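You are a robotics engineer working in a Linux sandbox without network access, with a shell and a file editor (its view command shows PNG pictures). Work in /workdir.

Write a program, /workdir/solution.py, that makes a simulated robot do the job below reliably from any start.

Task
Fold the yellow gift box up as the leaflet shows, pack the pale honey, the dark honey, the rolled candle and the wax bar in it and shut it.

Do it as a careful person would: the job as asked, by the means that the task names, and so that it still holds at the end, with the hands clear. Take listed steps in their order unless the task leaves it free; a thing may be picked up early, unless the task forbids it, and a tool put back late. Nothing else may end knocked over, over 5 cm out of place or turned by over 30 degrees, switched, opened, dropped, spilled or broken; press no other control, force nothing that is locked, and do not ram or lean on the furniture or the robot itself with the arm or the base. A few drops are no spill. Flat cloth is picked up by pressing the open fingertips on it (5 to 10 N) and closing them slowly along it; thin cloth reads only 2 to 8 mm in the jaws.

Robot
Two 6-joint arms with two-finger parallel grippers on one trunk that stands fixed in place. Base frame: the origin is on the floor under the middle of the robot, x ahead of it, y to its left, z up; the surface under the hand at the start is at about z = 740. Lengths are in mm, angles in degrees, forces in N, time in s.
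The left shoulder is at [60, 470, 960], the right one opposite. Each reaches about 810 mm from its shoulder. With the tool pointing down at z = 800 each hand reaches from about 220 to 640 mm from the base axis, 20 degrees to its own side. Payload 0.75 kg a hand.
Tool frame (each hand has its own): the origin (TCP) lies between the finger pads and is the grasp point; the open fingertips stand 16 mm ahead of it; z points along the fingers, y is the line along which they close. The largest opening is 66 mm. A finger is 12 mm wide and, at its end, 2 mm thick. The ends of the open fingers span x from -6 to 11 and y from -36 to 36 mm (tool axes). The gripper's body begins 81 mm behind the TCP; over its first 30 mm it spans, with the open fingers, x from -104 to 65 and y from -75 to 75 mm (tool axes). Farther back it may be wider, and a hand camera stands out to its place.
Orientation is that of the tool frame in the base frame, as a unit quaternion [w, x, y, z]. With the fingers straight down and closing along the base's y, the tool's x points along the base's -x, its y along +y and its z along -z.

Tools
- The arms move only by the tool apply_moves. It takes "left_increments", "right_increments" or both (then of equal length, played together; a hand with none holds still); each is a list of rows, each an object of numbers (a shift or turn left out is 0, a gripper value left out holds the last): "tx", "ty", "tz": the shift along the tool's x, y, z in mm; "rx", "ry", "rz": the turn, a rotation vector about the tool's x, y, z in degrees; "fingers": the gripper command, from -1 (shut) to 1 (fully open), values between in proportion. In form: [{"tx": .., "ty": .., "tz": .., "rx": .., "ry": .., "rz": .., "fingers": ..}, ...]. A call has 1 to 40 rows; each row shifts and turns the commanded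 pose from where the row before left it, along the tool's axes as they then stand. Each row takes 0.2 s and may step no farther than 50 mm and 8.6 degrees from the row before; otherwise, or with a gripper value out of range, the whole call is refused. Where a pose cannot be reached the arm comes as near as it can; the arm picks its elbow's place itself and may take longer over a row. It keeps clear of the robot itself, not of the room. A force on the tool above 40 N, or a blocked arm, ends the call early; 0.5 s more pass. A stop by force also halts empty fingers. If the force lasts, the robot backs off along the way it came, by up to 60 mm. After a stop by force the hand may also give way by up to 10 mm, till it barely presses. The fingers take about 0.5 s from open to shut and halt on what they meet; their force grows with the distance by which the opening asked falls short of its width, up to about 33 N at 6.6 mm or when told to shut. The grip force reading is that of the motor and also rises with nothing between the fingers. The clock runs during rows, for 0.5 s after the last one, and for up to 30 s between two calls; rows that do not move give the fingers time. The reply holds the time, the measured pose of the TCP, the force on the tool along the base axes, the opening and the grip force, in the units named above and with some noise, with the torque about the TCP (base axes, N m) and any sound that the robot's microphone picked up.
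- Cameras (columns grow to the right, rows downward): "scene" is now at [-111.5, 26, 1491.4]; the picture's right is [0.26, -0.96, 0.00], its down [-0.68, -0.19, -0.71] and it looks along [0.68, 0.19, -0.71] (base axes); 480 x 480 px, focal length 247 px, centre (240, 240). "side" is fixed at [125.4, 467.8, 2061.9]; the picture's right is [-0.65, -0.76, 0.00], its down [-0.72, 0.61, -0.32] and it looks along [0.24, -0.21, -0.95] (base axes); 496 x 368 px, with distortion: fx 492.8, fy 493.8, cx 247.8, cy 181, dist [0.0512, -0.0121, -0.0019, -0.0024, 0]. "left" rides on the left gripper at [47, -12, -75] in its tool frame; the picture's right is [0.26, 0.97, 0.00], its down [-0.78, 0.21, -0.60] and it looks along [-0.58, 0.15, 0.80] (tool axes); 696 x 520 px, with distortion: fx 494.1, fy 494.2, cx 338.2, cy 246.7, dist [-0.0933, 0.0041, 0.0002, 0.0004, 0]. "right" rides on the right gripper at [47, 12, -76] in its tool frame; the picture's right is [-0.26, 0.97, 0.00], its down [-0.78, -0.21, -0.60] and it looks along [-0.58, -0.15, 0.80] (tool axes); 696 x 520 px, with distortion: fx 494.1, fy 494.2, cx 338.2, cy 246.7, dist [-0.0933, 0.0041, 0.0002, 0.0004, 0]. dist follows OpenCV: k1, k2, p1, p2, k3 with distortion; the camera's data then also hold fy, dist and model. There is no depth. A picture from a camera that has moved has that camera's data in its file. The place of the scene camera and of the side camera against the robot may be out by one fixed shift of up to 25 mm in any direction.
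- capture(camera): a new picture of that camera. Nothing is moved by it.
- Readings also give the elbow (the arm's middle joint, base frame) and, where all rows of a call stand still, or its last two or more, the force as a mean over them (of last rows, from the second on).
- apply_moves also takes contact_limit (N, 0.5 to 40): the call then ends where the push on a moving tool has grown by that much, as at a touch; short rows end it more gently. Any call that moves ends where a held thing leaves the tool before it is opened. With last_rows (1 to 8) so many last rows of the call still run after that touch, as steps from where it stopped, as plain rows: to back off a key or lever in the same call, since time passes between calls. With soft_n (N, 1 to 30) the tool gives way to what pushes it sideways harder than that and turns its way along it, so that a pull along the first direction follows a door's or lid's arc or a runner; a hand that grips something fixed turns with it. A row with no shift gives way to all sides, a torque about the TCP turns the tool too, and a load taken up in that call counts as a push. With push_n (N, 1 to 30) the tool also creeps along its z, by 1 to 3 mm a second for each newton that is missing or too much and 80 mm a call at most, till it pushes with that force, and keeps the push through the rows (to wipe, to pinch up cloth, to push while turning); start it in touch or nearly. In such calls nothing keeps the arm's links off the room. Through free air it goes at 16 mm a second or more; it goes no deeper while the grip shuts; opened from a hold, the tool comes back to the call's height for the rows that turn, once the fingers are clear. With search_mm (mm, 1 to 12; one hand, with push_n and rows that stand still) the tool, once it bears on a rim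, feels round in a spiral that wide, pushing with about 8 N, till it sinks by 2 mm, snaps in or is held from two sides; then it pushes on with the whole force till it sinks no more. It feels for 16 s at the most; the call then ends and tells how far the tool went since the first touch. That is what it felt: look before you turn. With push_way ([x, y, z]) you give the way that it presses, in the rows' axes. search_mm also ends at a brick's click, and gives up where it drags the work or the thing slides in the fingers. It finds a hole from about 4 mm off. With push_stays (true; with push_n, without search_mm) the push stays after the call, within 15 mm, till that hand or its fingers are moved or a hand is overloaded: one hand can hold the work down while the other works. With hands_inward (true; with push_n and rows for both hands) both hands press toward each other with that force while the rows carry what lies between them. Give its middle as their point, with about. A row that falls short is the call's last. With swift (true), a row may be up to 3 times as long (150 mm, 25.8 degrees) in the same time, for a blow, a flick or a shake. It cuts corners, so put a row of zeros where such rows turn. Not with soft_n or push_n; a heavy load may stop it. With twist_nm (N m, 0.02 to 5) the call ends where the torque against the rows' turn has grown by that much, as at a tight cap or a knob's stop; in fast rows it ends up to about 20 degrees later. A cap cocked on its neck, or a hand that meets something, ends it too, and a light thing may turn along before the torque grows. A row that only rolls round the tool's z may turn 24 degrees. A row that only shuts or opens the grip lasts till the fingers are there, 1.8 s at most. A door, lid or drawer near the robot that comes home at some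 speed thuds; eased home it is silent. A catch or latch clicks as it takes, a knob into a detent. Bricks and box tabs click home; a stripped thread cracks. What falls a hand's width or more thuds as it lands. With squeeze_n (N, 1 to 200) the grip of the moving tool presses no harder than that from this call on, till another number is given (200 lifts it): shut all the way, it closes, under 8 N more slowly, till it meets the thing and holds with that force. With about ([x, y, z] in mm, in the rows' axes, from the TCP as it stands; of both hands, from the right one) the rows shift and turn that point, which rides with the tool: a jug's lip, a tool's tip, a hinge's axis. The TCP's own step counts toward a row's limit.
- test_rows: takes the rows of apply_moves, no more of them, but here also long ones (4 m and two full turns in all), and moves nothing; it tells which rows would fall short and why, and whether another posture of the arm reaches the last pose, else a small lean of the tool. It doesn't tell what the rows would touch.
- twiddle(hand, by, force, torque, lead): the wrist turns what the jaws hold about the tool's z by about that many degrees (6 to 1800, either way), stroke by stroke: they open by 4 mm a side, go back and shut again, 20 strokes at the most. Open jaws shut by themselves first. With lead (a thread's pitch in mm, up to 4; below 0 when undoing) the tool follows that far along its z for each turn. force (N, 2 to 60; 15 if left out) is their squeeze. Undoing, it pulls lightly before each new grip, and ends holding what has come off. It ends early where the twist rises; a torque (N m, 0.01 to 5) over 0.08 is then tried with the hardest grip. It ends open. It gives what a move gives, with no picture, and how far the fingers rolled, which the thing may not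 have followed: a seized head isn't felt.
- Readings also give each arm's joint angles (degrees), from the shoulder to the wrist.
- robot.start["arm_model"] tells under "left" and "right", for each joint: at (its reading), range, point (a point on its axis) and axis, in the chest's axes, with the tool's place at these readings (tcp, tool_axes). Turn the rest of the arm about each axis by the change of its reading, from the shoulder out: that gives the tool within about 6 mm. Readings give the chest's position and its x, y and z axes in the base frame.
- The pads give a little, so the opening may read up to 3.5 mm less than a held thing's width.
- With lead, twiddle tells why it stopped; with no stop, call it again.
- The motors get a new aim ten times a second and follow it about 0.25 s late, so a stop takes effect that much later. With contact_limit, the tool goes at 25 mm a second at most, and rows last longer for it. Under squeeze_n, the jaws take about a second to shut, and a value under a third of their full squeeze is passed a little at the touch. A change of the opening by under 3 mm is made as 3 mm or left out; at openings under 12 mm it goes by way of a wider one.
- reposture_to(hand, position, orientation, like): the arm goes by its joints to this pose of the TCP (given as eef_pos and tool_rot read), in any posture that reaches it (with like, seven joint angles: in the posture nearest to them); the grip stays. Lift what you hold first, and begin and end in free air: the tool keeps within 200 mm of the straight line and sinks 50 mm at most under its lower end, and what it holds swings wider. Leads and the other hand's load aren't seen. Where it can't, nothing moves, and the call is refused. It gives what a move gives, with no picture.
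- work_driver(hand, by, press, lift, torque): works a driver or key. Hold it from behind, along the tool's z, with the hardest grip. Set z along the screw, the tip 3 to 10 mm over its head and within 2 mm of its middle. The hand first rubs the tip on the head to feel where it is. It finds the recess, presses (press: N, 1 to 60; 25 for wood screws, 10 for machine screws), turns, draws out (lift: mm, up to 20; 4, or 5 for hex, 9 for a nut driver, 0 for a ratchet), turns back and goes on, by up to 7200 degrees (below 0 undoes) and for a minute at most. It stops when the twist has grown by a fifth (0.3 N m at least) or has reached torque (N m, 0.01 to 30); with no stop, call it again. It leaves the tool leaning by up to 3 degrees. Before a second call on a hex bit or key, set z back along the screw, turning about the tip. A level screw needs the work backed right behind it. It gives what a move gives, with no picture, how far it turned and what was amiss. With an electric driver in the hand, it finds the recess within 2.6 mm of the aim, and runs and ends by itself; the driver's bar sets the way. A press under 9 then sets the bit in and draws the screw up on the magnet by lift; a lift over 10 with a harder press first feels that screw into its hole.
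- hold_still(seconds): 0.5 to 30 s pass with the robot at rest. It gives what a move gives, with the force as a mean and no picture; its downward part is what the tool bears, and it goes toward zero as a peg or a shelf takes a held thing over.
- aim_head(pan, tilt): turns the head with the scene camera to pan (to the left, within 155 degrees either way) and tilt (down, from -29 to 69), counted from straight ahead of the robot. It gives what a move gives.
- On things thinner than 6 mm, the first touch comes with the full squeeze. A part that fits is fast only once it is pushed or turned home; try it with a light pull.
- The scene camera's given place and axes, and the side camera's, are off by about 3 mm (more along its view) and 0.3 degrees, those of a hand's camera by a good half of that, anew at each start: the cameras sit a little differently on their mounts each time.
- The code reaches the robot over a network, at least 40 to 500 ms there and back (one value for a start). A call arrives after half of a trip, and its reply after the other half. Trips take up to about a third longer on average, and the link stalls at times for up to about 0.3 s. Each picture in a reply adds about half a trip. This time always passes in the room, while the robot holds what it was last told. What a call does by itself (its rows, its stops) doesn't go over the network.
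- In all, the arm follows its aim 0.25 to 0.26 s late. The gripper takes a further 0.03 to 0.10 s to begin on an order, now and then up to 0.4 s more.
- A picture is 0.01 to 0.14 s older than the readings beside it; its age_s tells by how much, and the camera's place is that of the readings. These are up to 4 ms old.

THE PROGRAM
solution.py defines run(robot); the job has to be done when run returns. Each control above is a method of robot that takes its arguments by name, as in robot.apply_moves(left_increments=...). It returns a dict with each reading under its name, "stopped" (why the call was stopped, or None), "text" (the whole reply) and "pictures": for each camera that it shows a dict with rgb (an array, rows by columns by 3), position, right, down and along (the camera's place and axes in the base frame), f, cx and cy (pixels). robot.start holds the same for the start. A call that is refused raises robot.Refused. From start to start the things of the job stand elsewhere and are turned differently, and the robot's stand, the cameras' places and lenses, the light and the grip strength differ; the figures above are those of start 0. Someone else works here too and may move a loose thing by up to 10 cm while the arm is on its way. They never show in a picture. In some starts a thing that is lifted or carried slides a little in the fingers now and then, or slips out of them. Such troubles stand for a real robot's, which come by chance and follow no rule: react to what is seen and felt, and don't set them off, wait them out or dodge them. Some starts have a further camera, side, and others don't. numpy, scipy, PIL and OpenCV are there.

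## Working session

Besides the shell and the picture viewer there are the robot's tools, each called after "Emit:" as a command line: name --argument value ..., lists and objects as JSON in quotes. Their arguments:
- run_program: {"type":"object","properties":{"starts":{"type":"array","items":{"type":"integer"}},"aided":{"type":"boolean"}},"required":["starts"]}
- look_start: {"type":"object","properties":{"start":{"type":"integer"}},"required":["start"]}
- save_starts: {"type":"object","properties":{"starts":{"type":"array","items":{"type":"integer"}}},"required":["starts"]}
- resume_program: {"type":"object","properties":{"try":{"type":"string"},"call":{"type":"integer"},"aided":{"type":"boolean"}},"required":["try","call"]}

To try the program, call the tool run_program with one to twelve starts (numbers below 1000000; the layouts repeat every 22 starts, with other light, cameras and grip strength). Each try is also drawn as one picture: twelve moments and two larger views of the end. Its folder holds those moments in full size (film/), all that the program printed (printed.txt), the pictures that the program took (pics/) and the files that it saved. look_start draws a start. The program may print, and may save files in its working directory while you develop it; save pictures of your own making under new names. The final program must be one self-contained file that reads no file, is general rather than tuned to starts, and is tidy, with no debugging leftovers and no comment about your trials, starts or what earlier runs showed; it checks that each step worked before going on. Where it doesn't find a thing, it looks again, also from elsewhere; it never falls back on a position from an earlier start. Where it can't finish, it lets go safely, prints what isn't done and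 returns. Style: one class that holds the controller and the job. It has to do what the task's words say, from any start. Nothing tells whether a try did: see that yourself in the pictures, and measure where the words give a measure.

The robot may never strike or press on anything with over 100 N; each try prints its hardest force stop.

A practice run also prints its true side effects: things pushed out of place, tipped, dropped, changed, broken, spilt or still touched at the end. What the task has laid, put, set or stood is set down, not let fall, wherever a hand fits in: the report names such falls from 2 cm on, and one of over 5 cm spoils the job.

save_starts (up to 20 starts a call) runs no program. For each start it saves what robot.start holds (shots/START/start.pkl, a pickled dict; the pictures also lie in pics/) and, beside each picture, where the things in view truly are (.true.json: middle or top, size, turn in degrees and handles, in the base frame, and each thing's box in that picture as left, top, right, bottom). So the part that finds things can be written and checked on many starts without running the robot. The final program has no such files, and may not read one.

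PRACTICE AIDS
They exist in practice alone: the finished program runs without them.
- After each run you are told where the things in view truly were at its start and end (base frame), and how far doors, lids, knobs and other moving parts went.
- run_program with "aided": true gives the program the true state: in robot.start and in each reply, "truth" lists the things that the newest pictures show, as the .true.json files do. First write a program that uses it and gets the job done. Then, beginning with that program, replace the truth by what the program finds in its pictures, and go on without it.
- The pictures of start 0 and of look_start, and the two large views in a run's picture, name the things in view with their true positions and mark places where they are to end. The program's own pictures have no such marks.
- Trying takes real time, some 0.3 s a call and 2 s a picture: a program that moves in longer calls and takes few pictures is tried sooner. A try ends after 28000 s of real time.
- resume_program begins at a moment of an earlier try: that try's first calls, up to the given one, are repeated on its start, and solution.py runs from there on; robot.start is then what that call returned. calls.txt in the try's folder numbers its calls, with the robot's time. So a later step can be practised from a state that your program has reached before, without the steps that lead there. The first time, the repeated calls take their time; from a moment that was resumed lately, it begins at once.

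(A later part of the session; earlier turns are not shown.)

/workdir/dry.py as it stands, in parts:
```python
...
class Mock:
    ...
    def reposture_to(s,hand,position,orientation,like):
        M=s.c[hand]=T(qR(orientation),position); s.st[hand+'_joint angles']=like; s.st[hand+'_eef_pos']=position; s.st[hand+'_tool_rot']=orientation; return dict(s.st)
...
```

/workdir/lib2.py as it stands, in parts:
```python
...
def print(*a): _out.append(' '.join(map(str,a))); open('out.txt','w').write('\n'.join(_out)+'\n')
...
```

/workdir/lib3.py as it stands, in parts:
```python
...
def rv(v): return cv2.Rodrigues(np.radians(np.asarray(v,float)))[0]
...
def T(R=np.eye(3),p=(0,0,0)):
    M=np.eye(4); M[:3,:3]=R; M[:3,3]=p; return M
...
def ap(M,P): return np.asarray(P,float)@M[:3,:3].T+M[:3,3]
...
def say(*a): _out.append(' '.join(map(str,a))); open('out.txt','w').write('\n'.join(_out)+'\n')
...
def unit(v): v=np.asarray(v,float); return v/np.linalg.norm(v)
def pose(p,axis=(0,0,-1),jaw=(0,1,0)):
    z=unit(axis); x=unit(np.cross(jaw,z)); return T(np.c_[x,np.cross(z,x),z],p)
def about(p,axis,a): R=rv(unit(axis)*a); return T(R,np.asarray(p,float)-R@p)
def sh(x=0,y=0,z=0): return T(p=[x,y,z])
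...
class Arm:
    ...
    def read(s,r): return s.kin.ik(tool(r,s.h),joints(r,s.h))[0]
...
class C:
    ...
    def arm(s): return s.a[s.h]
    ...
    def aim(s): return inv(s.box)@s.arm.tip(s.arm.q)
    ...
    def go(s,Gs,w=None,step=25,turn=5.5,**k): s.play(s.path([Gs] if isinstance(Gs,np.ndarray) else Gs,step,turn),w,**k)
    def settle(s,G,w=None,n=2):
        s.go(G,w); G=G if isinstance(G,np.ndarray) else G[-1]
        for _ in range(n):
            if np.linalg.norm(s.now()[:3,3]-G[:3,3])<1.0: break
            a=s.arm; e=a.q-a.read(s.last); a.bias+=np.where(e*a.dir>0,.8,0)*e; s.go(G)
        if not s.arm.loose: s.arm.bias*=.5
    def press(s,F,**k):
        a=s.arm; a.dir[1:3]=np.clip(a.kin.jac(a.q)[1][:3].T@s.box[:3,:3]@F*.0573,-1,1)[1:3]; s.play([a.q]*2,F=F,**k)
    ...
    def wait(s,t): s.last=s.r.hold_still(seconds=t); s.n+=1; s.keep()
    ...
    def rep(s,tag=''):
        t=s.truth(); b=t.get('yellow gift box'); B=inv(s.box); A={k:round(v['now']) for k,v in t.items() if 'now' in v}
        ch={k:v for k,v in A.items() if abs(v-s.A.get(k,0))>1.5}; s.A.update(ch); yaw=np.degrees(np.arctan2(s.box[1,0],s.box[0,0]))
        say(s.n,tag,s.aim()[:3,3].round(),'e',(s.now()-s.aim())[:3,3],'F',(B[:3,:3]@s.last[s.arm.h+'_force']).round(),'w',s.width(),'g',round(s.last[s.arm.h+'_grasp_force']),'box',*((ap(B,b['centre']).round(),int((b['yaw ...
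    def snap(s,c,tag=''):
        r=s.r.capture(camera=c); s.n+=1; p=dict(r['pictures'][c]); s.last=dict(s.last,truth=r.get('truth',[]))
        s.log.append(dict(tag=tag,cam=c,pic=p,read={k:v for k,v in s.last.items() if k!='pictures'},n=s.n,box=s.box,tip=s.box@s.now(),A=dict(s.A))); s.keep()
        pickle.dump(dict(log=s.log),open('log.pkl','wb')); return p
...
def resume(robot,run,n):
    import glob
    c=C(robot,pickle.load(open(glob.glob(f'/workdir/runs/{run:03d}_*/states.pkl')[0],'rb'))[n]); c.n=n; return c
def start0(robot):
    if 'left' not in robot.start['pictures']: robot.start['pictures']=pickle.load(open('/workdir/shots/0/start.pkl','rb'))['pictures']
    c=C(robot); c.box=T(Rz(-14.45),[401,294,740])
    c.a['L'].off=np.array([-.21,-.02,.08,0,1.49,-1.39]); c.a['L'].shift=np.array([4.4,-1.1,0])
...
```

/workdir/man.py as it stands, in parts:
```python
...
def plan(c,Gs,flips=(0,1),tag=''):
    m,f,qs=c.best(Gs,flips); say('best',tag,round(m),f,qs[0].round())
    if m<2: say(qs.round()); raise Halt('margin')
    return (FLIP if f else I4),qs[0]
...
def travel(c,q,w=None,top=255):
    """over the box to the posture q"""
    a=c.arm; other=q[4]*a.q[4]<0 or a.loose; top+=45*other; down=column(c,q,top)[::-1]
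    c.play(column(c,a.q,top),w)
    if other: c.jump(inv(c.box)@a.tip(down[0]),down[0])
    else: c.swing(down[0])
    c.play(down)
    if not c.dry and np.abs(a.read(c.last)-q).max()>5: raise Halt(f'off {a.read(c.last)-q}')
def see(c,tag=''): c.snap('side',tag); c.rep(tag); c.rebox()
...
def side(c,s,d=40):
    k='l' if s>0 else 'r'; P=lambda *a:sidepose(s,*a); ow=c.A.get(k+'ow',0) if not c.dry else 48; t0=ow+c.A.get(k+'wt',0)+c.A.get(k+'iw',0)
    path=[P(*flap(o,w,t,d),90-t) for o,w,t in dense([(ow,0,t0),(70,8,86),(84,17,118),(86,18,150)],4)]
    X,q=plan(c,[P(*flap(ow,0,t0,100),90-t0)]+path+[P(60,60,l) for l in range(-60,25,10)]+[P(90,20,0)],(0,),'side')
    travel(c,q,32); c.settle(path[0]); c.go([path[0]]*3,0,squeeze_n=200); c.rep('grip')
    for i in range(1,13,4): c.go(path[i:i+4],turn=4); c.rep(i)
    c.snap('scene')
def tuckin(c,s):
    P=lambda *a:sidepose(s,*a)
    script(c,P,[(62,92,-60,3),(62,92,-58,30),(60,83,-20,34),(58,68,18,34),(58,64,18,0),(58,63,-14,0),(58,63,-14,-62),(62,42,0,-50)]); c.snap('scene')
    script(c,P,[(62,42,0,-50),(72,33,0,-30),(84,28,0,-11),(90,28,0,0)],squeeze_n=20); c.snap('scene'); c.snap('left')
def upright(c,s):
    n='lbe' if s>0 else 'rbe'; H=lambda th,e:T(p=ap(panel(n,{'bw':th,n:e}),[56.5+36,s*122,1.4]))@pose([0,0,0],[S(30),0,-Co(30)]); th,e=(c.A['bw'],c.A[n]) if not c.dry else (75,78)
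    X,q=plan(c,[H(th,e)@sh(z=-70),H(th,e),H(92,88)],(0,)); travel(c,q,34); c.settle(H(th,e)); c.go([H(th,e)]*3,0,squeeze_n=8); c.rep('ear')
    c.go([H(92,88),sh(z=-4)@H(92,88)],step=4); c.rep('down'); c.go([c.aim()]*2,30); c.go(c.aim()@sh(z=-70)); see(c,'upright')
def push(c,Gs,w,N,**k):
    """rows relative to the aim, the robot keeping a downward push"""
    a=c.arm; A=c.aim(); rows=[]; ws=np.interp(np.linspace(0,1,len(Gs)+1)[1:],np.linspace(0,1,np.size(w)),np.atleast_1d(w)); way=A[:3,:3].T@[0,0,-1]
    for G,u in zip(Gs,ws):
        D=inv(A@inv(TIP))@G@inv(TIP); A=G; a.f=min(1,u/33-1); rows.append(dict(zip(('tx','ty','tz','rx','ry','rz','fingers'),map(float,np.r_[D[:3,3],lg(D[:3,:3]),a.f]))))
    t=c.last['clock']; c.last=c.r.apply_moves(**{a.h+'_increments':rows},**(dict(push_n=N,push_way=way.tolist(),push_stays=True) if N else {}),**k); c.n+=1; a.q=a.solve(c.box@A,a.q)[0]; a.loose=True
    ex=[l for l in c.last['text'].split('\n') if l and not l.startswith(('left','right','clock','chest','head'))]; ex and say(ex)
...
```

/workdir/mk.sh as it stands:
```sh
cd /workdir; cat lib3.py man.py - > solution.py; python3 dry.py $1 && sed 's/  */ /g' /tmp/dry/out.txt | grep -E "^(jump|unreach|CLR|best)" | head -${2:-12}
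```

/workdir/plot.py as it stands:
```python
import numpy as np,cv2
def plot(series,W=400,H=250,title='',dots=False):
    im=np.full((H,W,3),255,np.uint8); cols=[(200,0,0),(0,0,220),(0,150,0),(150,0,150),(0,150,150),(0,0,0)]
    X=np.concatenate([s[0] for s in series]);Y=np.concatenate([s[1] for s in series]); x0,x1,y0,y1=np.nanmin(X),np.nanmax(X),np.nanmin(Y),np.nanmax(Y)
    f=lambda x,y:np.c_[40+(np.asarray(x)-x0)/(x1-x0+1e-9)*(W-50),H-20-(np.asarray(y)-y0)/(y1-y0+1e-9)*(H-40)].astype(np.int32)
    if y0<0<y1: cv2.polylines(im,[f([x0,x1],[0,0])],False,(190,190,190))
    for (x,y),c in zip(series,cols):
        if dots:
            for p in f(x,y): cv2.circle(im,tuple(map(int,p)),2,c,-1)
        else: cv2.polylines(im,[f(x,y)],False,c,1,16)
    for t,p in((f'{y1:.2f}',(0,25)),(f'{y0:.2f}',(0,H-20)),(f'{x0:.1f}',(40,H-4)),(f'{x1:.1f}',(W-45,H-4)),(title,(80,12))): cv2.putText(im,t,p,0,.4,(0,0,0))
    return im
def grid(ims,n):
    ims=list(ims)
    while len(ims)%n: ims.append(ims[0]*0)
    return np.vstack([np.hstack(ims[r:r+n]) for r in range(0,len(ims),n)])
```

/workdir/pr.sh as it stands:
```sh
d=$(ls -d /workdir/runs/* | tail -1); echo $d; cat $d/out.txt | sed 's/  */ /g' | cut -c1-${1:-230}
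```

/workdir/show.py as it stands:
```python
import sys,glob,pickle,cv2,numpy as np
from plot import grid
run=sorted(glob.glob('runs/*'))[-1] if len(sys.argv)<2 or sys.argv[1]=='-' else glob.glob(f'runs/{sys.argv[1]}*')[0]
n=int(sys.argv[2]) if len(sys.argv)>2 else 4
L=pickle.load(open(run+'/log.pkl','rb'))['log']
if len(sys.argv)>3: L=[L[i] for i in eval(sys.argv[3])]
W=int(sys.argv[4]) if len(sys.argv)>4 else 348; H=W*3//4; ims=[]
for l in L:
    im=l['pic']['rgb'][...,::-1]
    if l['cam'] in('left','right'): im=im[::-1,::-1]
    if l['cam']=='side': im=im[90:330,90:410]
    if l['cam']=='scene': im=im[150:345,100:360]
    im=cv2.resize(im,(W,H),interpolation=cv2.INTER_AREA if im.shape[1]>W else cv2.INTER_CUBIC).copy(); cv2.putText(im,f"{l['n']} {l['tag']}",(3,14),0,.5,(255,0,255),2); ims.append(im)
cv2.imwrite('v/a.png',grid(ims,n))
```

```bash
cd /workdir && ./pr.sh 300
```

```text
/workdir/runs/062_start0
best 26 0 [ -9. 9. 128. 0. 41. -23.]
58 push [-85. 115. 1.] e [-0.1 0.3 -0.5] F [-6. 0. 21.] w 60.7 g 0 box [-0. 0. 1.] 0 0 
59 sq [-85. 111. 2.] e [ 0.6 3.8 -0.6] F [-0. 6. 16.] w 54.2 g 9 box [-0. 0. 2.] -1 0 low=0
60 3 [-85. 111. 5.] e [ 0.9 4. -0.6] F [-0. 4. 20.] w 53.8 g 8 box [-0. 0. 2.] -1 0 lfe=8
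61 22 [-85. 107. 14.] e [ 1.4 6.2 -0.7] F [-2. 2. 14.] w 52.0 g 4 box [-0. 0. 2.] -1 0 lfe=29
62 46 [-85. 98. 25.] e [ 2.7 9.3 -3.2] F [-8. -2. 21.] w 49.7 g 1 box [1. 1. 2.] -1 0 lfe=52
63 46 [-85. 98. 25.] e [ 2.7 9.2 -3.1] F [-7. -1. 18.] w 49.9 g 2 box [1. 1. 2.] -1 0 
64 18 [-85. 108. 12.] e [ 3.9 8. -0.9] F [-2. -3. 23.] w 49.9 g 2 box [ 0. -1. 2.] -1 0 lfe=24
65 up [-85. 96. 50.] e [ -4.9 7. -15.5] F [ 4. 2. -6.] w 61.9 g 0 box [-2. -4. 1.] 0 0 lfe=20 bw=83
67 lfe [-85. 115. 90.] e [-3.2 -1.6 -6.7] F [ 1. -0. -7.] w 61.9 g 0 box [-2. -4. 1.] 0 0 
best 26 0 [ 36. 8. 130. 0. 40. 22.]
75 push [ -85. -115. 1.] e [ 2.9 0. -0.4] F [-13. 3. 25.] w 61.6 g 0 box [-0. 0. 1.] 0 0 rbe=-9
76 sq [ -85. -111. 2.] e [ 4.6 -3.8 -0.5] F [-5. -4. 19.] w 55.4 g 8 box [1. 0. 2.] 0 0 
77 3 [ -85. -111. 5.] e [ 5. -4. -0.2] F [ 0. -1. 18.] w 55.3 g 7 box [0. 1. 2.] 0 0 rfe=7
78 22 [ -85. -107. 14.] e [ 9.9 -7.9 -1.3] F [-5. 3. 18.] w 48.4 g 0 box [ 3. -1. 2.] 1 0 rfe=2
79 46 [-85. -98. 25.] e [ 10. -10.5 -3.7] F [-5. 1. 18.] w 47.5 g 0 box [ 4. -2. 2.] 1 0 
80 46 [-85. -98. 25.] e [ 10.1 -10.4 -3.8] F [-7. 2. 17.] w 47.5 g 0 box [ 4. -2. 2.] 1 0 
81 18 [ -85. -108. 12.] e [11.7 -8.3 -0.7] F [-2. 7. 24.] w 48.4 g 0 box [ 3. -2. 2.] 1 0 
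82 up [-85. -96. 50.] e [ 1.3 -10.4 -15.7] F [ 5. -2. -6.] w 62.5 g 0 box [1. 2. 2.] 0 0 
84 rfe [ -85. -115. 90.] e [-2.6 1.1 -6.7] F [-0. 1. -6.] w 62.5 g 0 box [1. 2. 2.] 0 0 
```

```bash
cd /workdir && sed 's/  */ /g' runs/060_start0/out.txt | cut -c1-170 | head -24; grep -n -A8 "def frontwall" man_old.py | cut -c1-260; cat dry.py | head -30
```

```text
best 32 1 [ 11. 31. 92. 0. 55. -134.]
7 press [ 88. 116. 3.] e [ 0.8 -0.6 -0.4] F [ 5. 0. 19.] w 56.9 g 0 box [ 0. -0. 2.] 0 0 
15 steered [ 88. 116. 63.] e [2.3 0.5 0.1] F [ 0. -0. -6.] w 57.1 g 0 box [-9. -0. 2.] -8 0 
best 29 0 [ -1. 15. 119. 0. 44. 22.]
sq:0,55.8,g10,F-5,22,s1.2 3:6,55.6,g8,F-7,20,s0.9 10:14,55.3,g10,F-9,18,s0.7 18:22,54.7,g8,F-10,21,s0.4 26:31,54.2,g6,F-9,21,s0.1 34:39,52.7,g7,F-9,20,s0.8 42:47,51.7,g7,
34 text: ['heard: thud']
35 lbe [ 85. 116. 90.] e [ 1.5 -0.1 0.7] F [ 8. -3. -2.] w 63.5 g 0 box [ 0. -10. 2.] 0 0 lbe=26
best 16 0 [-23. 41. 82. 33. 100. 160.]
42 grip [ 98. 111. 25.] e [ 2.3 -2.1 2.8] F [ 5. -1. -0.] w 2.0 g 33 box [ 1. -7. 2.] 0 0 lbe=46
46 held [ 25. 119. 29.] e [4.3 1.2 6.3] F [6. 3. 4.] w 2.9 g 33 box [-1. -6. 4.] -1 2 lbe=-22 low=2 lfe=2 bw=146
47 back [ 55. 122. 43.] e [0.5 0.6 0.1] F [-8. -5. 5.] w 1.8 g 33 box [-7. -4. 12.] -5 5 lbe=4 lwt=2 bw=92
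50 off [ 54. 169. 80.] e [-1.4 0.7 -0.4] F [-8. -7. 3.] w 29.9 g 0 box [-7. -3. 1.] -5 0 bw=85
best 26 0 [-10. 9. 128. 0. 41. -24.]
64 STOP stopped in row 2 (left hand): the force on the tool passed its limit at 50 N (the readings are from after the 
sq:1,55.6,g5,F-9,33,s-0.0 3:7,55.4,g5,F-7,17,s-0.2 10:15,55.1,g9,F-7,12,s-0.7 18:23,52.9,g6,F-7,12,s-2.0 26:6,47.5,g0,F-3,21,s-4.6 LOST o:6,59.8,g0,F-3,21,s-2.6
67 lfe [-85. 116. 90.] e [2.9 2.1 3.2] F [ 1. 1. -0.] w 63.4 g 0 box [ 1. -4. 2.] 1 0 lfe=6 low=0 bw=83
best 26 0 [ -9. 9. 129. 0. 41. -21.]
85 STOP stopped in row 2 (left hand): the force on the tool passed its limit at 48 N (the readings are from after the 
sq:6,55.6,g6,F-8,27,s-0.0 3:12,55.4,g6,F-7,14,s-0.5 10:20,54.9,g8,F-7,15,s-1.3 18:26,49.5,g4,F-4,10,s-3.2 26:34,49.3,g3,F-3,27,s-4.6 34:42,49.3,g3,F-6,24,s-5.5 42:50,49.3
86 text: ['heard: thud']
88 lfe [-85. 116. 90.] e [-0.1 1.2 1. ] F [-4. -2. -1.] w 63.4 g 0 box [19. 17. 1.] 3 0 lfe=29 lwt=0 bw=77
best 14 1 [-53. 12. 137. 59. 65. -90.]
95 grip [-98. 111. 25.] e [0. 0.6 0.2] F [2. 0. 0.] w 2.0 g 33 box [-0. -1. 2.] 0 0 lfe=46 bw=75
98 held [-25. 119. 29.] e [2.2 0.6 3.4] F [-7. -4. 9.] w 2.3 g 33 box [31. 4. 2.] 9 1 lfe=-19 fw=145
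40:def frontwall(c,Q,goal):
41-    G=Q(12,0,2.8); G0=inv(panel('fw',dict(fw=90)))@pose([-56.5,G[1,3],24],jaw=G[:3,1]); H=lambda th:panel('fw',dict(fw=th))@G0
42-    c.go(Q(5,0,5),5); c.go(H(90),step=8); c.go([H(90)]*3,0,squeeze_n=200); c.rep('grip')
43-    D=inv(c.box)@goal; c.go([lerp(np.eye(4),D,t)@H(90) for t in np.linspace(0,1,9)[1:]],turn=3,step=12); c.box=goal; c.rep('carried')
44-    K=lambda b,a:about([56.5,0,1.4],[0,1,0],b)@H(a)
45-    for bs in((10,20,30),(40,50),(58,65)): c.go([K(b,min(90,75+b/5)) for b in bs],turn=4); c.rep(f'base {bs[-1]}')
46-    c.wait(3); c.snap('side'); c.go([K(b,70) for b in(50,40,30,20,10,0)],turn=4); c.go(H(90),turn=4); c.rep('down')
47-    for th in(110,125,138): c.go(H(th),turn=3); c.rep(th)
48-    c.wait(4); c.rep('held'); c.go(H(84),turn=3); c.go([H(84)]*2,30); c.go(H(84)@sh(z=-70)); c.rep('off')
import sys,pickle,os,runpy,json,glob
from lib3 import *
class Refused(Exception): pass
class Mock:
    Refused=Refused; mock=1; seen=0
    def __init__(s,n):
        s.start=pickle.load(open(f'/workdir/shots/{n}/start.pkl','rb')); s.st=dict(s.start); s.k={h:Kin(s.start,h) for h in('left','right')}
        s.c={h:tool(s.start,h) for h in s.k}; s.n=0
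        s.st['truth']=s.start['truth']=json.load(open(f'/workdir/shots/{n}/pics/000_side.true.json'))['things']; s.st['text']=''
    def apply_moves(s,**k):
        s.n+=1
        for h in s.k:
            for i,r in enumerate(k.get(h+'_increments',[])):
                t=[r.get(a,0) for a in('tx','ty','tz')]; w=[r.get(a,0) for a in('rx','ry','rz')]
                if np.linalg.norm(t)>50 or np.linalg.norm(w)>8.6: print('STEP',s.n,h,i,t,w)
                s.c[h]=s.c[h]@T(rv(w),t); q,e=s.k[h].ik(s.c[h],joints(s.st,h)); s.st[h+'_joint angles']=list(np.insert(q,2,0))
                if e>0 and s.n!=s.seen: s.seen=s.n; print('REACH',s.n,h,i,q,round(e))
                if 'fingers' in r: s.st[h+'_gripper_width']=33*(1+r['fingers'])
            M=s.c[h]; s.st[h+'_eef_pos']=list(M[:3,3]); s.st[h+'_tool_rot']=list(np.roll(Rot.from_matrix(M[:3,:3]).as_quat(),1))
        return dict(s.st)
    def reposture_to(s,hand,position,orientation,like):
        M=s.c[hand]=T(qR(orientation),position); s.st[hand+'_joint angles']=like; s.st[hand+'_eef_pos']=position; s.st[hand+'_tool_rot']=orientation; return dict(s.st)
    def __getattr__(s,a):
        def f(**k): s.n+=1; return dict(s.st)
        return f
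os.makedirs('/tmp/dry',exist_ok=True); m=Mock(sys.argv[1] if len(sys.argv)>1 else 0); os.chdir('/tmp/dry')
runpy.run_path('/workdir/solution.py')['run'](m); print('dry ok',m.n)
```

```bash
cd /workdir && cat >> man.py <<'E'
def flatten(c,G,lean=15,zs=(20,14,9,5),to=None):
    """from a flat grip on a flap that hangs over: the lower finger swings out, the upper one presses the flap down"""
    u=np.sign(G[2,1]); p=ap(G,[0,1.4*u,0]); ax=np.cross(G[:3,2],[0,0,-1]); a=np.degrees(np.arccos(-G[2,2]))-lean; to=p[:2] if to is None else np.array(to,float)
    def P(t,w,z,k): R=rv(unit(ax)*a*t)@G[:3,:3]; return T(R,[*(p[:2]+(to-p[:2])*k),z])@sh(y=-u*w/2)
    c.go([P(0,w,p[2],0) for w in(8,14,18)],[3,18]); c.rep('open')
    c.go([P(t,18+42*t,p[2]-4*t,.5*t) for t in np.linspace(0,1,11)[1:]],[18,60]); c.rep('swap'); c.snap('scene')
    for z in zs: c.go(P(1,60,z,1),step=3,F=[0,0,-8]); c.rep(z)
    c.press([0,0,-25]); c.rep('press'); c.wait(3); c.snap('scene'); c.rep('held')
    c.go([P(1,60,z,k) for z,k in((30,0),(50,-2),(90,-4))],step=8); see(c,'flat')
E
./mk.sh <<'E'
def job(robot):
    c=resume(robot,60,46); G=c.aim(); say(G,c.arm.q); flatten(c,G,to=(14,112)); say(c.arm.q); c.wait(20); see(c)
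E
cat /tmp/dry/out.txt | cut -c1-100 | sed -n '1,5p;14,15p'
```

```text
REACH 11 left 11 [ 53.5  34.5  42.1 -36.8 126.2  35.5] 0
dry ok 14
[[ -0.8  -0.4   0.4  24.9]
 [ -0.6   0.4  -0.7 119.2]
 [  0.1  -0.8  -0.6  29.3]
 [  0.    0.    0.    1. ]] [-30.1  42.  105.9  62.5  65.4 -45.7]
47 open [ 22. 122.  23.] e [ -72.1 -276.2  262.9] F [ 0.  0. -1.] w 18.0 g 0 box [ -7. -99.   1.] -4
[-16.9  28.6  94.6  17.9  55.8   2.6]
60  [ 53. 168.  82.] e [ -42.9 -379.   266.5] F [ 0.  0. -1.] w 60.0 g 0 box [ -7. -99.   1.] -4 0 
```

Emit:
resume_program --try "060_start0" --call 47 --aided true

```text
start 0: the program ran to its end; ended at 149 s after 14 calls; force stops 1, the hardest at 40 N; side effects: none; picture: runs/063_start0/film.png
truly, at the start (base frame, mm): yellow gift box middle [401.0, 294.0, 741.0], turned -104.0 degrees; pale honey middle [479.0, -148.0, 767.0], turned 146.0 degrees; yellow gift box inside top [405.0, 293.0, 743.0], turned -104.0 degrees; dark honey middle [413.0, -103.0, 767.0], turned 146.0 degrees; rolled candle middle [536.0, -65.0, 765.0], turned 146.0 degrees; wax bar middle [469.0, -20.0, 758.0], turned -124.0 degrees; yellow gift box right outer wall middle [370.0, 173.0, 741.0], turned to -0.0 degrees (shut 90.0, open 0.0); yellow gift box right front ear middle [288.0, 204.0, 741.0], turned to -0.0 degrees (shut 90.0, open 0.0); honey gift fittings board middle [474.0, -84.0, 744.0], turned 146.0 degrees; yellow gift box right wall top middle [361.0, 139.0, 741.0], turned to 0.0 degrees (shut 90.0, open 0.0); yellow gift box front wall middle [316.0, 316.0, 741.0], turned to 0.0 degrees (shut 90.0, open 0.0); yellow gift box right back ear middle [456.0, 161.0, 741.0], turned to 0.0 degrees (shut 90.0, open 0.0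); yellow gift box right inner wall middle [353.0, 106.0, 741.0], turned to 0.0 degrees (shut 90.0, open 0.0); yellow gift box back wall middle [486.0, 272.0, 741.0], turned to -0.0 degrees (shut 90.0, open 0.0); yellow gift box left front ear middle [345.0, 427.0, 741.0], turned to -0.0 degrees (shut 90.0, open 0.0); yellow gift box left outer wall middle [432.0, 415.0, 741.0], turned to -0.0 degrees (shut 90.0, open 0.0)
truly, at the end (base frame, mm): yellow gift box middle [385.0, 356.0, 742.0], turned -94.0 degrees; pale honey middle [479.0, -148.0, 767.0], turned 146.0 degrees; yellow gift box inside top [389.0, 356.0, 743.0], turned -94.0 degrees; dark honey middle [413.0, -103.0, 767.0], turned 146.0 degrees; rolled candle middle [536.0, -65.0, 765.0], turned 146.0 degrees; wax bar middle [469.0, -20.0, 758.0], turned -124.0 degrees; yellow gift box left lid wing middle [459.0, 456.0, 859.0], turned to 1.0 degrees (shut 90.0, open 0.0); yellow gift box left back ear middle [451.0, 466.0, 772.0], turned to 3.3 degrees (shut 90.0, open 0.0); yellow gift box left inner wall middle [399.0, 550.0, 742.0], turned to 0.3 degrees (shut 90.0, open 0.0); yellow gift box left wall top middle [396.0, 515.0, 742.0], turned to -0.1 degrees (shut 90.0, open 0.0); yellow gift box left outer wall middle [394.0, 481.0, 742.0], turned to -0.1 degrees (shut 90.0, open 0.0); yellow gift box lid middle [451.0, 351.0, 859.0], turned to 0.1 degrees (shut 90.0, open 0.0); yellow gift box back wall middle [444.0, 352.0, 773.0], turned to 84.8 degrees (shut 90.0, open 0.0); yellow gift box tuck flap middle [458.0, 351.0, 941.0], turned to 0.5 degrees (shut 90.0, open 0.0); yellow gift box left front ear middle [307.0, 477.0, 742.0], turned to 1.2 degrees (shut 90.0, open 0.0); yellow gift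 box front wall middle [297.0, 363.0, 742.0], turned to 0.7 degrees (shut 90.0, open 0.0)
truly, parts that move: yellow gift box right outer wall turns from 90 (shut) to 0 (open) degrees: -0 at the start, -0 to -0 on the way, -0 at the end; yellow gift box right front ear turns from 90 (shut) to 0 (open) degrees: -0 at the start, -0 to -0 on the way, -0 at the end; yellow gift box right wall top turns from 90 (shut) to 0 (open) degrees: 0 at the start, 0 to 0 on the way, 0 at the end; yellow gift box front wall turns from 90 (shut) to 0 (open) degrees: 0 at the start, 0 to 1 on the way, 0.7 at the end; yellow gift box right back ear turns from 90 (shut) to 0 (open) degrees: 0 at the start, 0 to 0 on the way, 0 at the end; yellow gift box right inner wall turns from 90 (shut) to 0 (open) degrees: 0 at the start, 0 to 0 on the way, 0 at the end; yellow gift box back wall turns from 90 (shut) to 0 (open) degrees: -0 at the start, -0 to 145.9 on the way, 84.8 at the end; yellow gift box left front ear turns from 90 (shut) to 0 (open) degrees: -0 at the start, -0 to 1.5 on the way, 1.2 at the end
```

```bash
cd /workdir && ./pr.sh 300 | tail -14; python3 show.py - 4 "range(len(L))" 360
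```

```text
 [ 0.1 -0.8 -0.6 29.3]
 [ 0. 0. 0. 1. ]] [-30.1 42. 105.9 62.5 65.4 -45.7]
47 open [ 22. 122. 23.] e [ 1.1 -0.1 0.5] F [-2. -5. 7.] w 18.2 g 1 box [-13. -5. 2.] -4 0 lbe=1 low=0 bw=132
48 swap [ 2. 138. 19.] e [-0.2 -0. -1.2] F [ 6. 4. -4.] w 60.5 g 0 box [-32. -35. 2.] 4 0 lbe=3 bw=89
50 20 [ -4. 135. 12.] e [-1.3 -0.3 -1. ] F [3. 2. 0.] w 60.5 g 0 box [-36. -41. 2.] 5 0 
51 14 [ -4. 135. 6.] e [-1.2 -0.1 3.7] F [-4. -0. 21.] w 60.3 g 0 box [-36. -41. 2.] 5 0 
52 9 [ -4. 135. 1.] e [-0.2 0.2 8.5] F [-10. -2. 31.] w 60.3 g 0 box [-35. -41. 2.] 6 0 
53 STOP stopped in row 2 (left hand): the force on the tool passed its limit at 40 N (the readings are from after the 
53 5 [ -3. 135. 11.] e [0. 0. 0.] F [-4. -1. 9.] w 60.1 g 0 box [-33. -40. 2.] 6 0 
54 press [ -3. 135. 11.] e [-0.2 0.5 -0.5] F [ 2. 0. 18.] w 59.6 g 0 box [-33. -40. 2.] 6 0 
56 held [ -3. 135. 11.] e [-0.3 0.4 -0.5] F [ 3. -1. 18.] w 59.4 g 0 box [-33. -40. 2.] 6 0 
58 flat [ 53. 168. 82.] e [1.4 3.6 9. ] F [ 1. -1. -5.] w 60.5 g 0 box [-33. -40. 2.] 6 0 bw=85
[-16.9 28.6 94.6 17.9 55.8 2.6]
60 [109. 198. 82.] e [1.9 3.6 9.3] F [ 0. -1. -5.] w 60.5 g 0 box [0. 0. 2.] 0 0 
```

View /workdir/v/a.png

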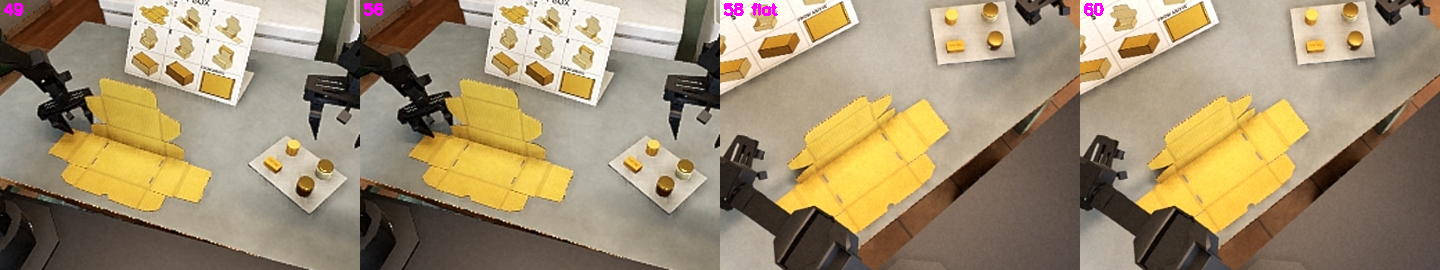

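```bash
cd /workdir && python3 - <<'E'
s=open('man.py').read()
a=s.index("    c.go([P(0,w,p[2],0)"); b=s.index("    c.press([0,0,-25])")
s=s[:a]+"""    c.go([P(0,3,p[2]-4,0),P(0,5,p[2]-9,0),P(.1,10,19,0),P(.2,15,18,0)],[0,0,5,10,15]); c.rep('open')
    c.go([P(t,15+25*(t-.2)**1.5,18,0) for t in np.linspace(.2,1,9)[1:]],[15,22,33],F=[0,0,-5]); c.rep('swap'); c.go([P(1,w,18,0) for w in(42,51,60)],[33,60]); c.snap('scene')
    for z in zs: c.go(P(1,60,z,0),step=3,F=[0,0,-8]); c.rep(z)
"""+s[b:].replace("c.press([0,0,-25]); c.rep('press'); ","")
s=s.replace("zs=(20,14,9,5)","zs=(16,13,10)")
open('man.py','w').write(s)
E
./mk.sh <<'E'
def job(robot):
    c=resume(robot,60,46); G=c.aim(); flatten(c,G,to=(14,112))
E
```

```text
REACH 10 left 10 [ 53.5  34.5  42.1 -36.8 126.2  35.5] 0
dry ok 11
```

Emit:
resume_program --try "060_start0" --call 47 --aided true

```text
start 0: the program ran to its end; ended at 125 s after 11 calls; force stops 0; side effects: none; picture: runs/064_start0/film.png
truly, at the start (base frame, mm): yellow gift box middle [401.0, 294.0, 741.0], turned -104.0 degrees; pale honey middle [479.0, -148.0, 767.0], turned 146.0 degrees; yellow gift box inside top [405.0, 293.0, 743.0], turned -104.0 degrees; dark honey middle [413.0, -103.0, 767.0], turned 146.0 degrees; rolled candle middle [536.0, -65.0, 765.0], turned 146.0 degrees; wax bar middle [469.0, -20.0, 758.0], turned -124.0 degrees; yellow gift box right outer wall middle [370.0, 173.0, 741.0], turned to -0.0 degrees (shut 90.0, open 0.0); yellow gift box right front ear middle [288.0, 204.0, 741.0], turned to -0.0 degrees (shut 90.0, open 0.0); honey gift fittings board middle [474.0, -84.0, 744.0], turned 146.0 degrees; yellow gift box right wall top middle [361.0, 139.0, 741.0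], turned to 0.0 degrees (shut 90.0, open 0.0); yellow gift box front wall middle [316.0, 316.0, 741.0], turned to 0.0 degrees (shut 90.0, open 0.0); yellow gift box right back ear middle [456.0, 161.0, 741.0], turned to 0.0 degrees (shut 90.0, open 0.0); yellow gift box right inner wall middle [353.0, 106.0, 741.0], turned to 0.0 degrees (shut 90.0, open 0.0); yellow gift box back wall middle [486.0, 272.0, 741.0], turned to -0.0 degrees (shut 90.0, open 0.0); yellow gift box left front ear middle [345.0, 427.0, 741.0], turned to -0.0 degrees (shut 90.0, open 0.0); yellow gift box left outer wall middle [432.0, 415.0, 741.0], turned to -0.0 degrees (shut 90.0, open 0.0)
truly, at the end (base frame, mm): yellow gift box middle [381.0, 412.0, 741.0], turned -91.0 degrees; pale honey middle [479.0, -148.0, 767.0], turned 146.0 degrees; yellow gift box inside top [385.0, 411.0, 743.0], turned -91.0 degrees; dark honey middle [413.0, -103.0, 767.0], turned 146.0 degrees; rolled candle middle [536.0, -65.0, 765.0], turned 146.0 degrees; wax bar middle [469.0, -20.0, 758.0], turned -124.0 degrees; yellow gift box left lid wing middle [448.0, 516.0, 859.0], turned to 1.5 degrees (shut 90.0, open 0.0); yellow gift box left back ear middle [442.0, 525.0, 772.0], turned to 1.6 degrees (shut 90.0, open 0.0); yellow gift box lid middle [447.0, 410.0, 859.0], turned to 1.4 degrees (shut 90.0, open 0.0); yellow gift box left wall top middle [384.0, 571.0, 742.0], turned to -0.0 degrees (shut 90.0, open 0.0); yellow gift box left outer wall middle [384.0, 537.0, 742.0], turned to 0.0 degrees (shut 90.0, open 0.0); yellow gift box left inner wall middle [385.0, 606.0, 742.0], turned to 0.1 degrees (shut 90.0, open 0.0); yellow gift box back wall middle [441.0, 410.0, 773.0], turned to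 85.2 degrees (shut 90.0, open 0.0); yellow gift box tuck flap middle [451.0, 410.0, 942.0], turned to 0.5 degrees (shut 90.0, open 0.0); yellow gift box left front ear middle [297.0, 528.0, 742.0], turned to 1.2 degrees (shut 90.0, open 0.0); yellow gift box right lid wing middle [444.0, 305.0, 860.0], turned to 1.1 degrees (shut 90.0, open 0.0)
truly, parts that move: yellow gift box right outer wall turns from 90 (shut) to 0 (open) degrees: -0 at the start, -0 to -0 on the way, -0 at the end; yellow gift box right front ear turns from 90 (shut) to 0 (open) degrees: -0 at the start, -0 to -0 on the way, -0 at the end; yellow gift box right wall top turns from 90 (shut) to 0 (open) degrees: 0 at the start, 0 to 0 on the way, 0 at the end; yellow gift box front wall turns from 90 (shut) to 0 (open) degrees: 0 at the start, 0 to 0.9 on the way, 0.7 at the end; yellow gift box right back ear turns from 90 (shut) to 0 (open) degrees: 0 at the start, -7.1 to 0 on the way, -7.1 at the end; yellow gift box right inner wall turns from 90 (shut) to 0 (open) degrees: 0 at the start, 0 to 0 on the way, 0 at the end; yellow gift box back wall turns from 90 (shut) to 0 (open) degrees: -0 at the start, -0 to 145.9 on the way, 85.2 at the end; yellow gift box left front ear turns from 90 (shut) to 0 (open) degrees: -0 at the start, -0 to 1.5 on the way, 1.2 at the end
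```

```bash
cd /workdir && ./pr.sh 300 | tail -14; python3 show.py - 4 "range(len(L))" 360
```

```text
/workdir/runs/064_start0
47 open [ 22. 122. 12.] e [3.2 0.7 6.2] F [7. 4. 0.] w 16.0 g 2 box [-22. 0. 2.] -7 0 lbe=0 low=0 bw=134 rbe=-7
48 swap [ 16. 131. 14.] e [ 0.2 0.6 -0.2] F [ 4. 3. -1.] w 34.2 g 0 box [-30. -0. 1.] -3 0 lbe=2 llw=2 bw=121
51 16 [ 7. 141. 8.] e [ 3. -2.4 2. ] F [ 3. -3. 17.] w 59.2 g 0 box [-33. 5. 2.] 0 0 
52 13 [ 7. 141. 5.] e [ 3. -2.3 4.9] F [-1. -4. 20.] w 59.0 g 0 box [-33. 5. 2.] 0 0 
53 10 [ 7. 141. 2.] e [ 3.1 -2.2 7.7] F [-4. -6. 26.] w 59.0 g 0 box [-33. 5. 2.] 0 0 
55 held [ 7. 141. 2.] e [ 3.1 -2.2 7.7] F [-4. -6. 26.] w 59.0 g 0 box [-33. 5. 2.] 0 0 
57 flat [ 53. 168. 82.] e [-0.2 0.9 0.2] F [-0. 1. -6.] w 60.1 g 0 box [-47. 14. 1.] 9 0 bw=85
```

```bash
cd /workdir && for r in 057 058; do echo $r; sed -E 's/  */ /g; s/\[[^]]*\] e \[[^]]*\] //; s/\.([] ])/\1/g' runs/${r}_start0/out.txt | cut -c1-200 | tail -22; done; python3 - <<'E'
import json
t=json.load(open('/workdir/shots/0/pics/000_side.true.json'))
for k in t['things'][:1]+[x for x in t['things'] if 'inner' in x['name'] or 'inside' in x['name']][:2]: print(k)
print([k for k in t if k!='things'])
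E
```

```text
057
try:51,40.9,g2,F-5,23,s1.4 shut:79,12.4,g3,F-3,11,s2.5
44 grip F [0 0 2] w 2.0 g 30 box [-3 -1 24] 0 14 fw=74 bw=8
45 (113, -23, 3) F [-6 2 3] w 2.0 g 31 box [13 -3 21] 0 14 fw=95 bw=10
46 (138, -48, 3) F [-9 5 12] w 2.3 g 32 box [26 -4 16] 0 14 fw=117 bw=14
47 (138, -47, 26) F [-7 3 5] w 25.9 g 1 box [43 -2 4] 0 2 fw=106 bw=2
48 (146, -28, 34) F [ 7 -3 -5] w 32.6 g 1 box [59 -2 3] 0 2 fw=81
49 (157, -20, 36) F [ 6 -4 -4] w 35.8 g 0 box [68 -2 2] 0 0 fw=71
52 (125, -10, 36) F [ 7 -5 -5] w 35.8 g 0 box [67 -1 2] 0 1 fw=61
53 (85, 0, 36) F [ 5 -4 -4] w 35.8 g 0 box [55 -2 2] -2 0 fw=58
55 off F [ 0 0 -5] w 35.8 g 0 box [55 -2 2] -2 1 
best 22 0 [-13 23 105 0 50 11]
sq:0,57.1,g5,F-7,25,s0.5 3:6,56.7,g9,F-7,18,s-0.3 10:14,56.3,g7,F-7,20,s-0.5 18:23,56.0,g8,F-9,20,s-0.7 26:32,55.3,g6,F-8,21,s-0.9 34:40,53.6,g6,F-8,20,s-0.6 42:47,52.0,g6,F-7,20,s0.2 50:55,51.1,g4,F-
73 text: ['heard: thud']
74 lbe F [ 9 -2 -2] w 65.0 g 0 box [1 3 2] 0 0 lbe=31
best 5 0 [-29 60 45 31 119 164]
78 grip F [-0 -1 -0] w 2.0 g 33 box [ 1 -4 2] 0 1 lbe=47 bw=0
81 held F [ 3 2 14] w 2.9 g 33 box [-3 -6 3] -2 1 lbe=-25 bw=147
83 open F [-5 -1 4] w 33.8 g 0 box [-13 1 1] -8 0 lbe=4 bw=85
86 off F [-0 -1 -6] w 33.8 g 0 box [-13 1 1] -8 0 
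best 20 0 [ 64 -2 150 126 -42 -143]
jump [ 64.2 -28.5 124.1 147.9 -82 -183.2] 9.602605056167647 [ -0.3 0.6 -0.4 -179.7 164.1 180.1] None
HALT off [ 0.5 0.3 -0.1 -179.5 84 179.8]
058
234 hard F [-2 -3 4] w 25.7 g 31 box [-2 13 1] -1 0 liw=112 bw=75
235 30 F [-2 -1 19] w 24.8 g 28 box [-1 13 1] -1 0 low=90
236 25 F [-12 -4 23] w 23.6 g 30 box [ 1 13 1] -1 0 lwt=40
237 20 F [-10 -2 28] w 22.5 g 27 box [ 3 14 1] -1 0 lwt=42
238 15 F [-17 -1 35] w 20.5 g 28 box [ 4 14 1] -1 0 liw=114 lwt=45 fw=78 bw=77
240 open F [ 1 0 -0] w 40.0 g 0 box [ 1 16 1] -1 0 liw=102
{'name': 'yellow gift box', 'centre': [401.0, 294.0, 741.0], 'size': [186.0, 113.0, 3.0], 'yaw': -104.0, 'tilt': 0, 'foot_top_z': [740.0, 743.0], 'box': [191, 191, 254, 254]}
{'name': 'yellow gift box inside', 'top': [405.0, 293.0, 743.0], 'size': [142.0, 86.0], 'yaw': -104.0}
{'name': 'yellow gift box right inner wall', 'centre': [353.0, 106.0, 741.0], 'handles': [[347.0, 84.0, 741.0]], 'moves': 'turns', 'axis': [-0.97, 0.25, 0.0], 'pivot': [360.0, 136.0, 741.0], 'now': 0.0, 'shut_open': [90.0, 0.0], 'box': [285, 171, 311, 212]}
['time_s']
```

```bash
cd /workdir && for r in 059 061; do echo $r; sed -E 's/  */ /g; s/\.([] ])/\1/g' runs/${r}_start0/out.txt | cut -c1-170 | head -6; done; echo 056; sed -E 's/  */ /g; s/\[[^]]*\] e \[[^]]*\] //; s/\.([] ])/\1/g' runs/056_start0/out.txt | cut -c1-170; cat tb.py
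```

```text
059
best 32 1 [ 11 31 92 0 55 -134]
7 press [ 88 116 3] e [-2.3 -0.1 -0.3] F [-2 1 18] w 56.7 g 0 box [ 0 -0 2] 0 0 
15 steered [ 88 116 63] e [1 0.5 0.5] F [-1 -1 -6] w 57.1 g 0 box [-4 -8 2] -7 0 
best 26 0 [ 31 6 134 0 39 145]
sq:0,62.3,g7,F-8,22,s2.1 3:5,61.7,g5,F-10,24,s1.8 10:12,61.2,g8,F-10,16,s2.0 18:20,60.8,g10,F-10,18,s1.9 26:28,60.3,g7,F-9,19,s2.0 34:36,60.1,g8,F-9,19,s2.3 42:44,60.1,g7
34 fw [-85 -40 90] e [0.4 0.6 0.3] F [ 5 -5 -3] w 66.1 g 0 box [1 3 2] 1 0 fw=30
061
best 26 0 [ -9 9 128 0 41 -23]
1.5 []
56 push [-85 116 2] e [-0.6 0.2 -0.6] F [-6 -0 25] w 59.9 g 1 box [-0 0 2] 0 0 
1.7 []
57 sq [-85 111 2] e [-0.5 2.8 -0.6] F [ 0 5 17] w 55.4 g 9 box [-0 0 2] 0 0 
2.0 []
056
best 32 0 [ -14 10 125 28 56 -132]
186 carried F [-1 -0 -0] w 1.8 g 33 box [3 1 2] 0 0 fw=89 bw=68
189 roll F [-3 5 3] w 1.8 g 33 box [-42 -82 110] -87 85 fw=75 rfe=88 row=84
190 back F [-6 -2 6] w 1.8 g 33 box [ 1 -2 3] -1 1 fw=90 rfe=86 bw=71 row=42
193 rock F [-1 -1 -6] w 29.9 g 0 box [ 3 -1 1] 0 0 fw=76
best 31 0 [ 38 10 125 -28 56 136]
202 carried F [-5 1 3] w 1.8 g 33 box [ 2 -1 2] 0 0 fw=89
205 roll F [-3 -6 4] w 1.8 g 33 box [-42 82 110] 86 86 fw=74 low=84 lbe=87
206 back F [-5 3 6] w 1.8 g 33 box [2 1 3] 0 1 fw=90 low=42 lbe=75
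209 rock F [ 0 0 -7] w 29.9 g 0 box [2 1 1] 0 0 fw=76
best side 18 0 [-40 38 85 40 87 -56]
216 grip F [-1 -2 1] w 1.8 g 33 box [2 0 2] 0 0 
217 1 F [ 6 4 -2] w 1.8 g 34 box [ 1 -1 2] 0 1 liw=8 lwt=8 low=70 lbe=82
218 5 F [ 1 -0 4] w 1.8 g 33 box [-0 -0 2] -1 0 liw=15 lwt=20 lfe=87 low=83 lbe=87
219 9 F [-4 2 4] w 1.8 g 33 box [-0 6 2] -1 0 lwt=44 low=89 lfe=89 lbe=90
221 (62, 92, -58, 30) F [-3 3 4] w 29.9 g 1 box [-0 1 1] 0 0 lwt=42 rfe=84
222 (59, 85, -20, 34) F [ 5 -1 -1] w 33.1 g 0 box [ 0 -2 1] 0 0 lwt=48 lfe=91 lbe=92
223 (56, 75, 18, 34) F [-5 -2 5] w 32.8 g 0 box [ 1 -4 1] 0 0 liw=18 lwt=59 lbe=94
224 (56, 73, 18, 0) F [-5 -5 5] w 0.0 g 24 box [ 0 -13 1] 0 0 liw=16 lwt=69 low=84 lfe=88 lbe=87
225 (56, 72, -8, 0) F [4 1 3] w 0.0 g 24 box [ -0 -14 1] 0 0 
226 (55, 71, -8, -62) F [-5 -4 5] w 62.5 g 0 box [ -1 -17 1] 0 0 liw=22
227 (58, 45, 0, -56) F [-4 -6 10] w 57.1 g 1 box [ 1 -12 1] 0 0 lwt=46 liw=90 low=88 lbe=89 bw=73
229 (68, 35, 0, -34) F [ 1 2 12] w 34.7 g 3 box [-2 6 1] -1 0 liw=97 lwt=42
230 (84, 28, 0, -11) F [-11 -5 21] w 29.7 g 14 box [1 7 1] -1 0 liw=108 lwt=37
231 (90, 28, 0, 0) F [-8 -5 19] w 29.2 g 12 box [1 8 1] -1 0 
from lib3 import *
exec(open('man.py').read())
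st=pickle.load(open('shots/0/start.pkl','rb'))
class R: start=st
c=C(R)
def table(n,Gs,fl=(0,1),rho=range(-30,100,15),rs=(260,310,360,410,470)):
    print(n,'  ',' '.join(f'{p:4d}' for p in rho))
    for r in rs:
        row=[]
        for p in rho:
            c.box=T(Rz(p),[60+r,470,740]); m,f,qs=c.best(Gs,fl); row.append(f'{int(m):3d}'+('-' if qs[0,4]<0 else ' ') if m>0 else '  . ')
        print(r,'  ',' '.join(row))
def Qp(crease,out,w=60):
    out=np.array(out,float); ax=np.cross(out,[0,0,1]); B=np.array([*crease,0])
    return [about(B,ax,l)@pose(B+out*w/2,jaw=out) for l in range(0,57,8)]
```

```bash
cd /workdir && python3 - <<'E'
s=open('man.py').read()
a=s.index("def flatten"); s=s[:a]
a=s.index("def upright"); b=s.index("def push"); s=s[:a]+s[b:]
s+='''def seat(c,s,N=14,lean=16):
    """one fingertip on each ear's top edge: closing drags both walls upright"""
    P=lambda w,dz=0:pose([0,93.5*s,np.interp(w,[0,50,66],[45.3,59.6,60.4])+dz],jaw=[1,0,0]); F=[0,0,-N]; L=lambda a:about([14,0,52],[0,1,0],a)@P(24)
    X,q=plan(c,[P(66,30),P(24),L(lean)]); travel(c,q,66); c.settle(P(66,10)@X); c.go(P(66,3)@X,step=2); c.press(F); c.rep('press')
    ws=np.linspace(66,24,11); c.go([P(w)@X for w in ws[1:]],ws,F=F,squeeze_n=200); c.rep('drawn'); c.snap('scene')
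    c.go(L(lean)@X,F=F,turn=3); c.rep('lean'); c.go(L(0)@X,F=F); c.go([P(24,8)@X,P(24,40)@X]); see(c,'seat')
'''
open('man.py','w').write(s)
s=open('dry.py').read()
s=s.replace("runpy.run_path('/workdir/solution.py')['run'](m)","g=runpy.run_path('/workdir/solution.py'); g['run'](m)")
open('dry.py','w').write(s)
s=open('lib3.py').read()
s=s.replace("[n]); c.n=n; return c","""[n]); c.n=n
    if c.dry:
        for a in c.a.values(): M=a.cmd; robot.reposture_to(a.h,M[:3,3],np.roll(Rot.from_matrix(M[:3,:3]).as_quat(),1),list(np.insert(a.q,2,0)))
    return c""")
open('lib3.py','w').write(s)
E
./mk.sh <<'E'
def job(robot):
    c=resume(robot,56,209); seat(c,1); side(c,1); tuckin(c,1)
E
```

```text
dry ok 38
best 41 0 [ -2. 15. 113. 0. 50. -103.]
best side 18 0 [-37. 31. 91. 38. 82. -56.]
```

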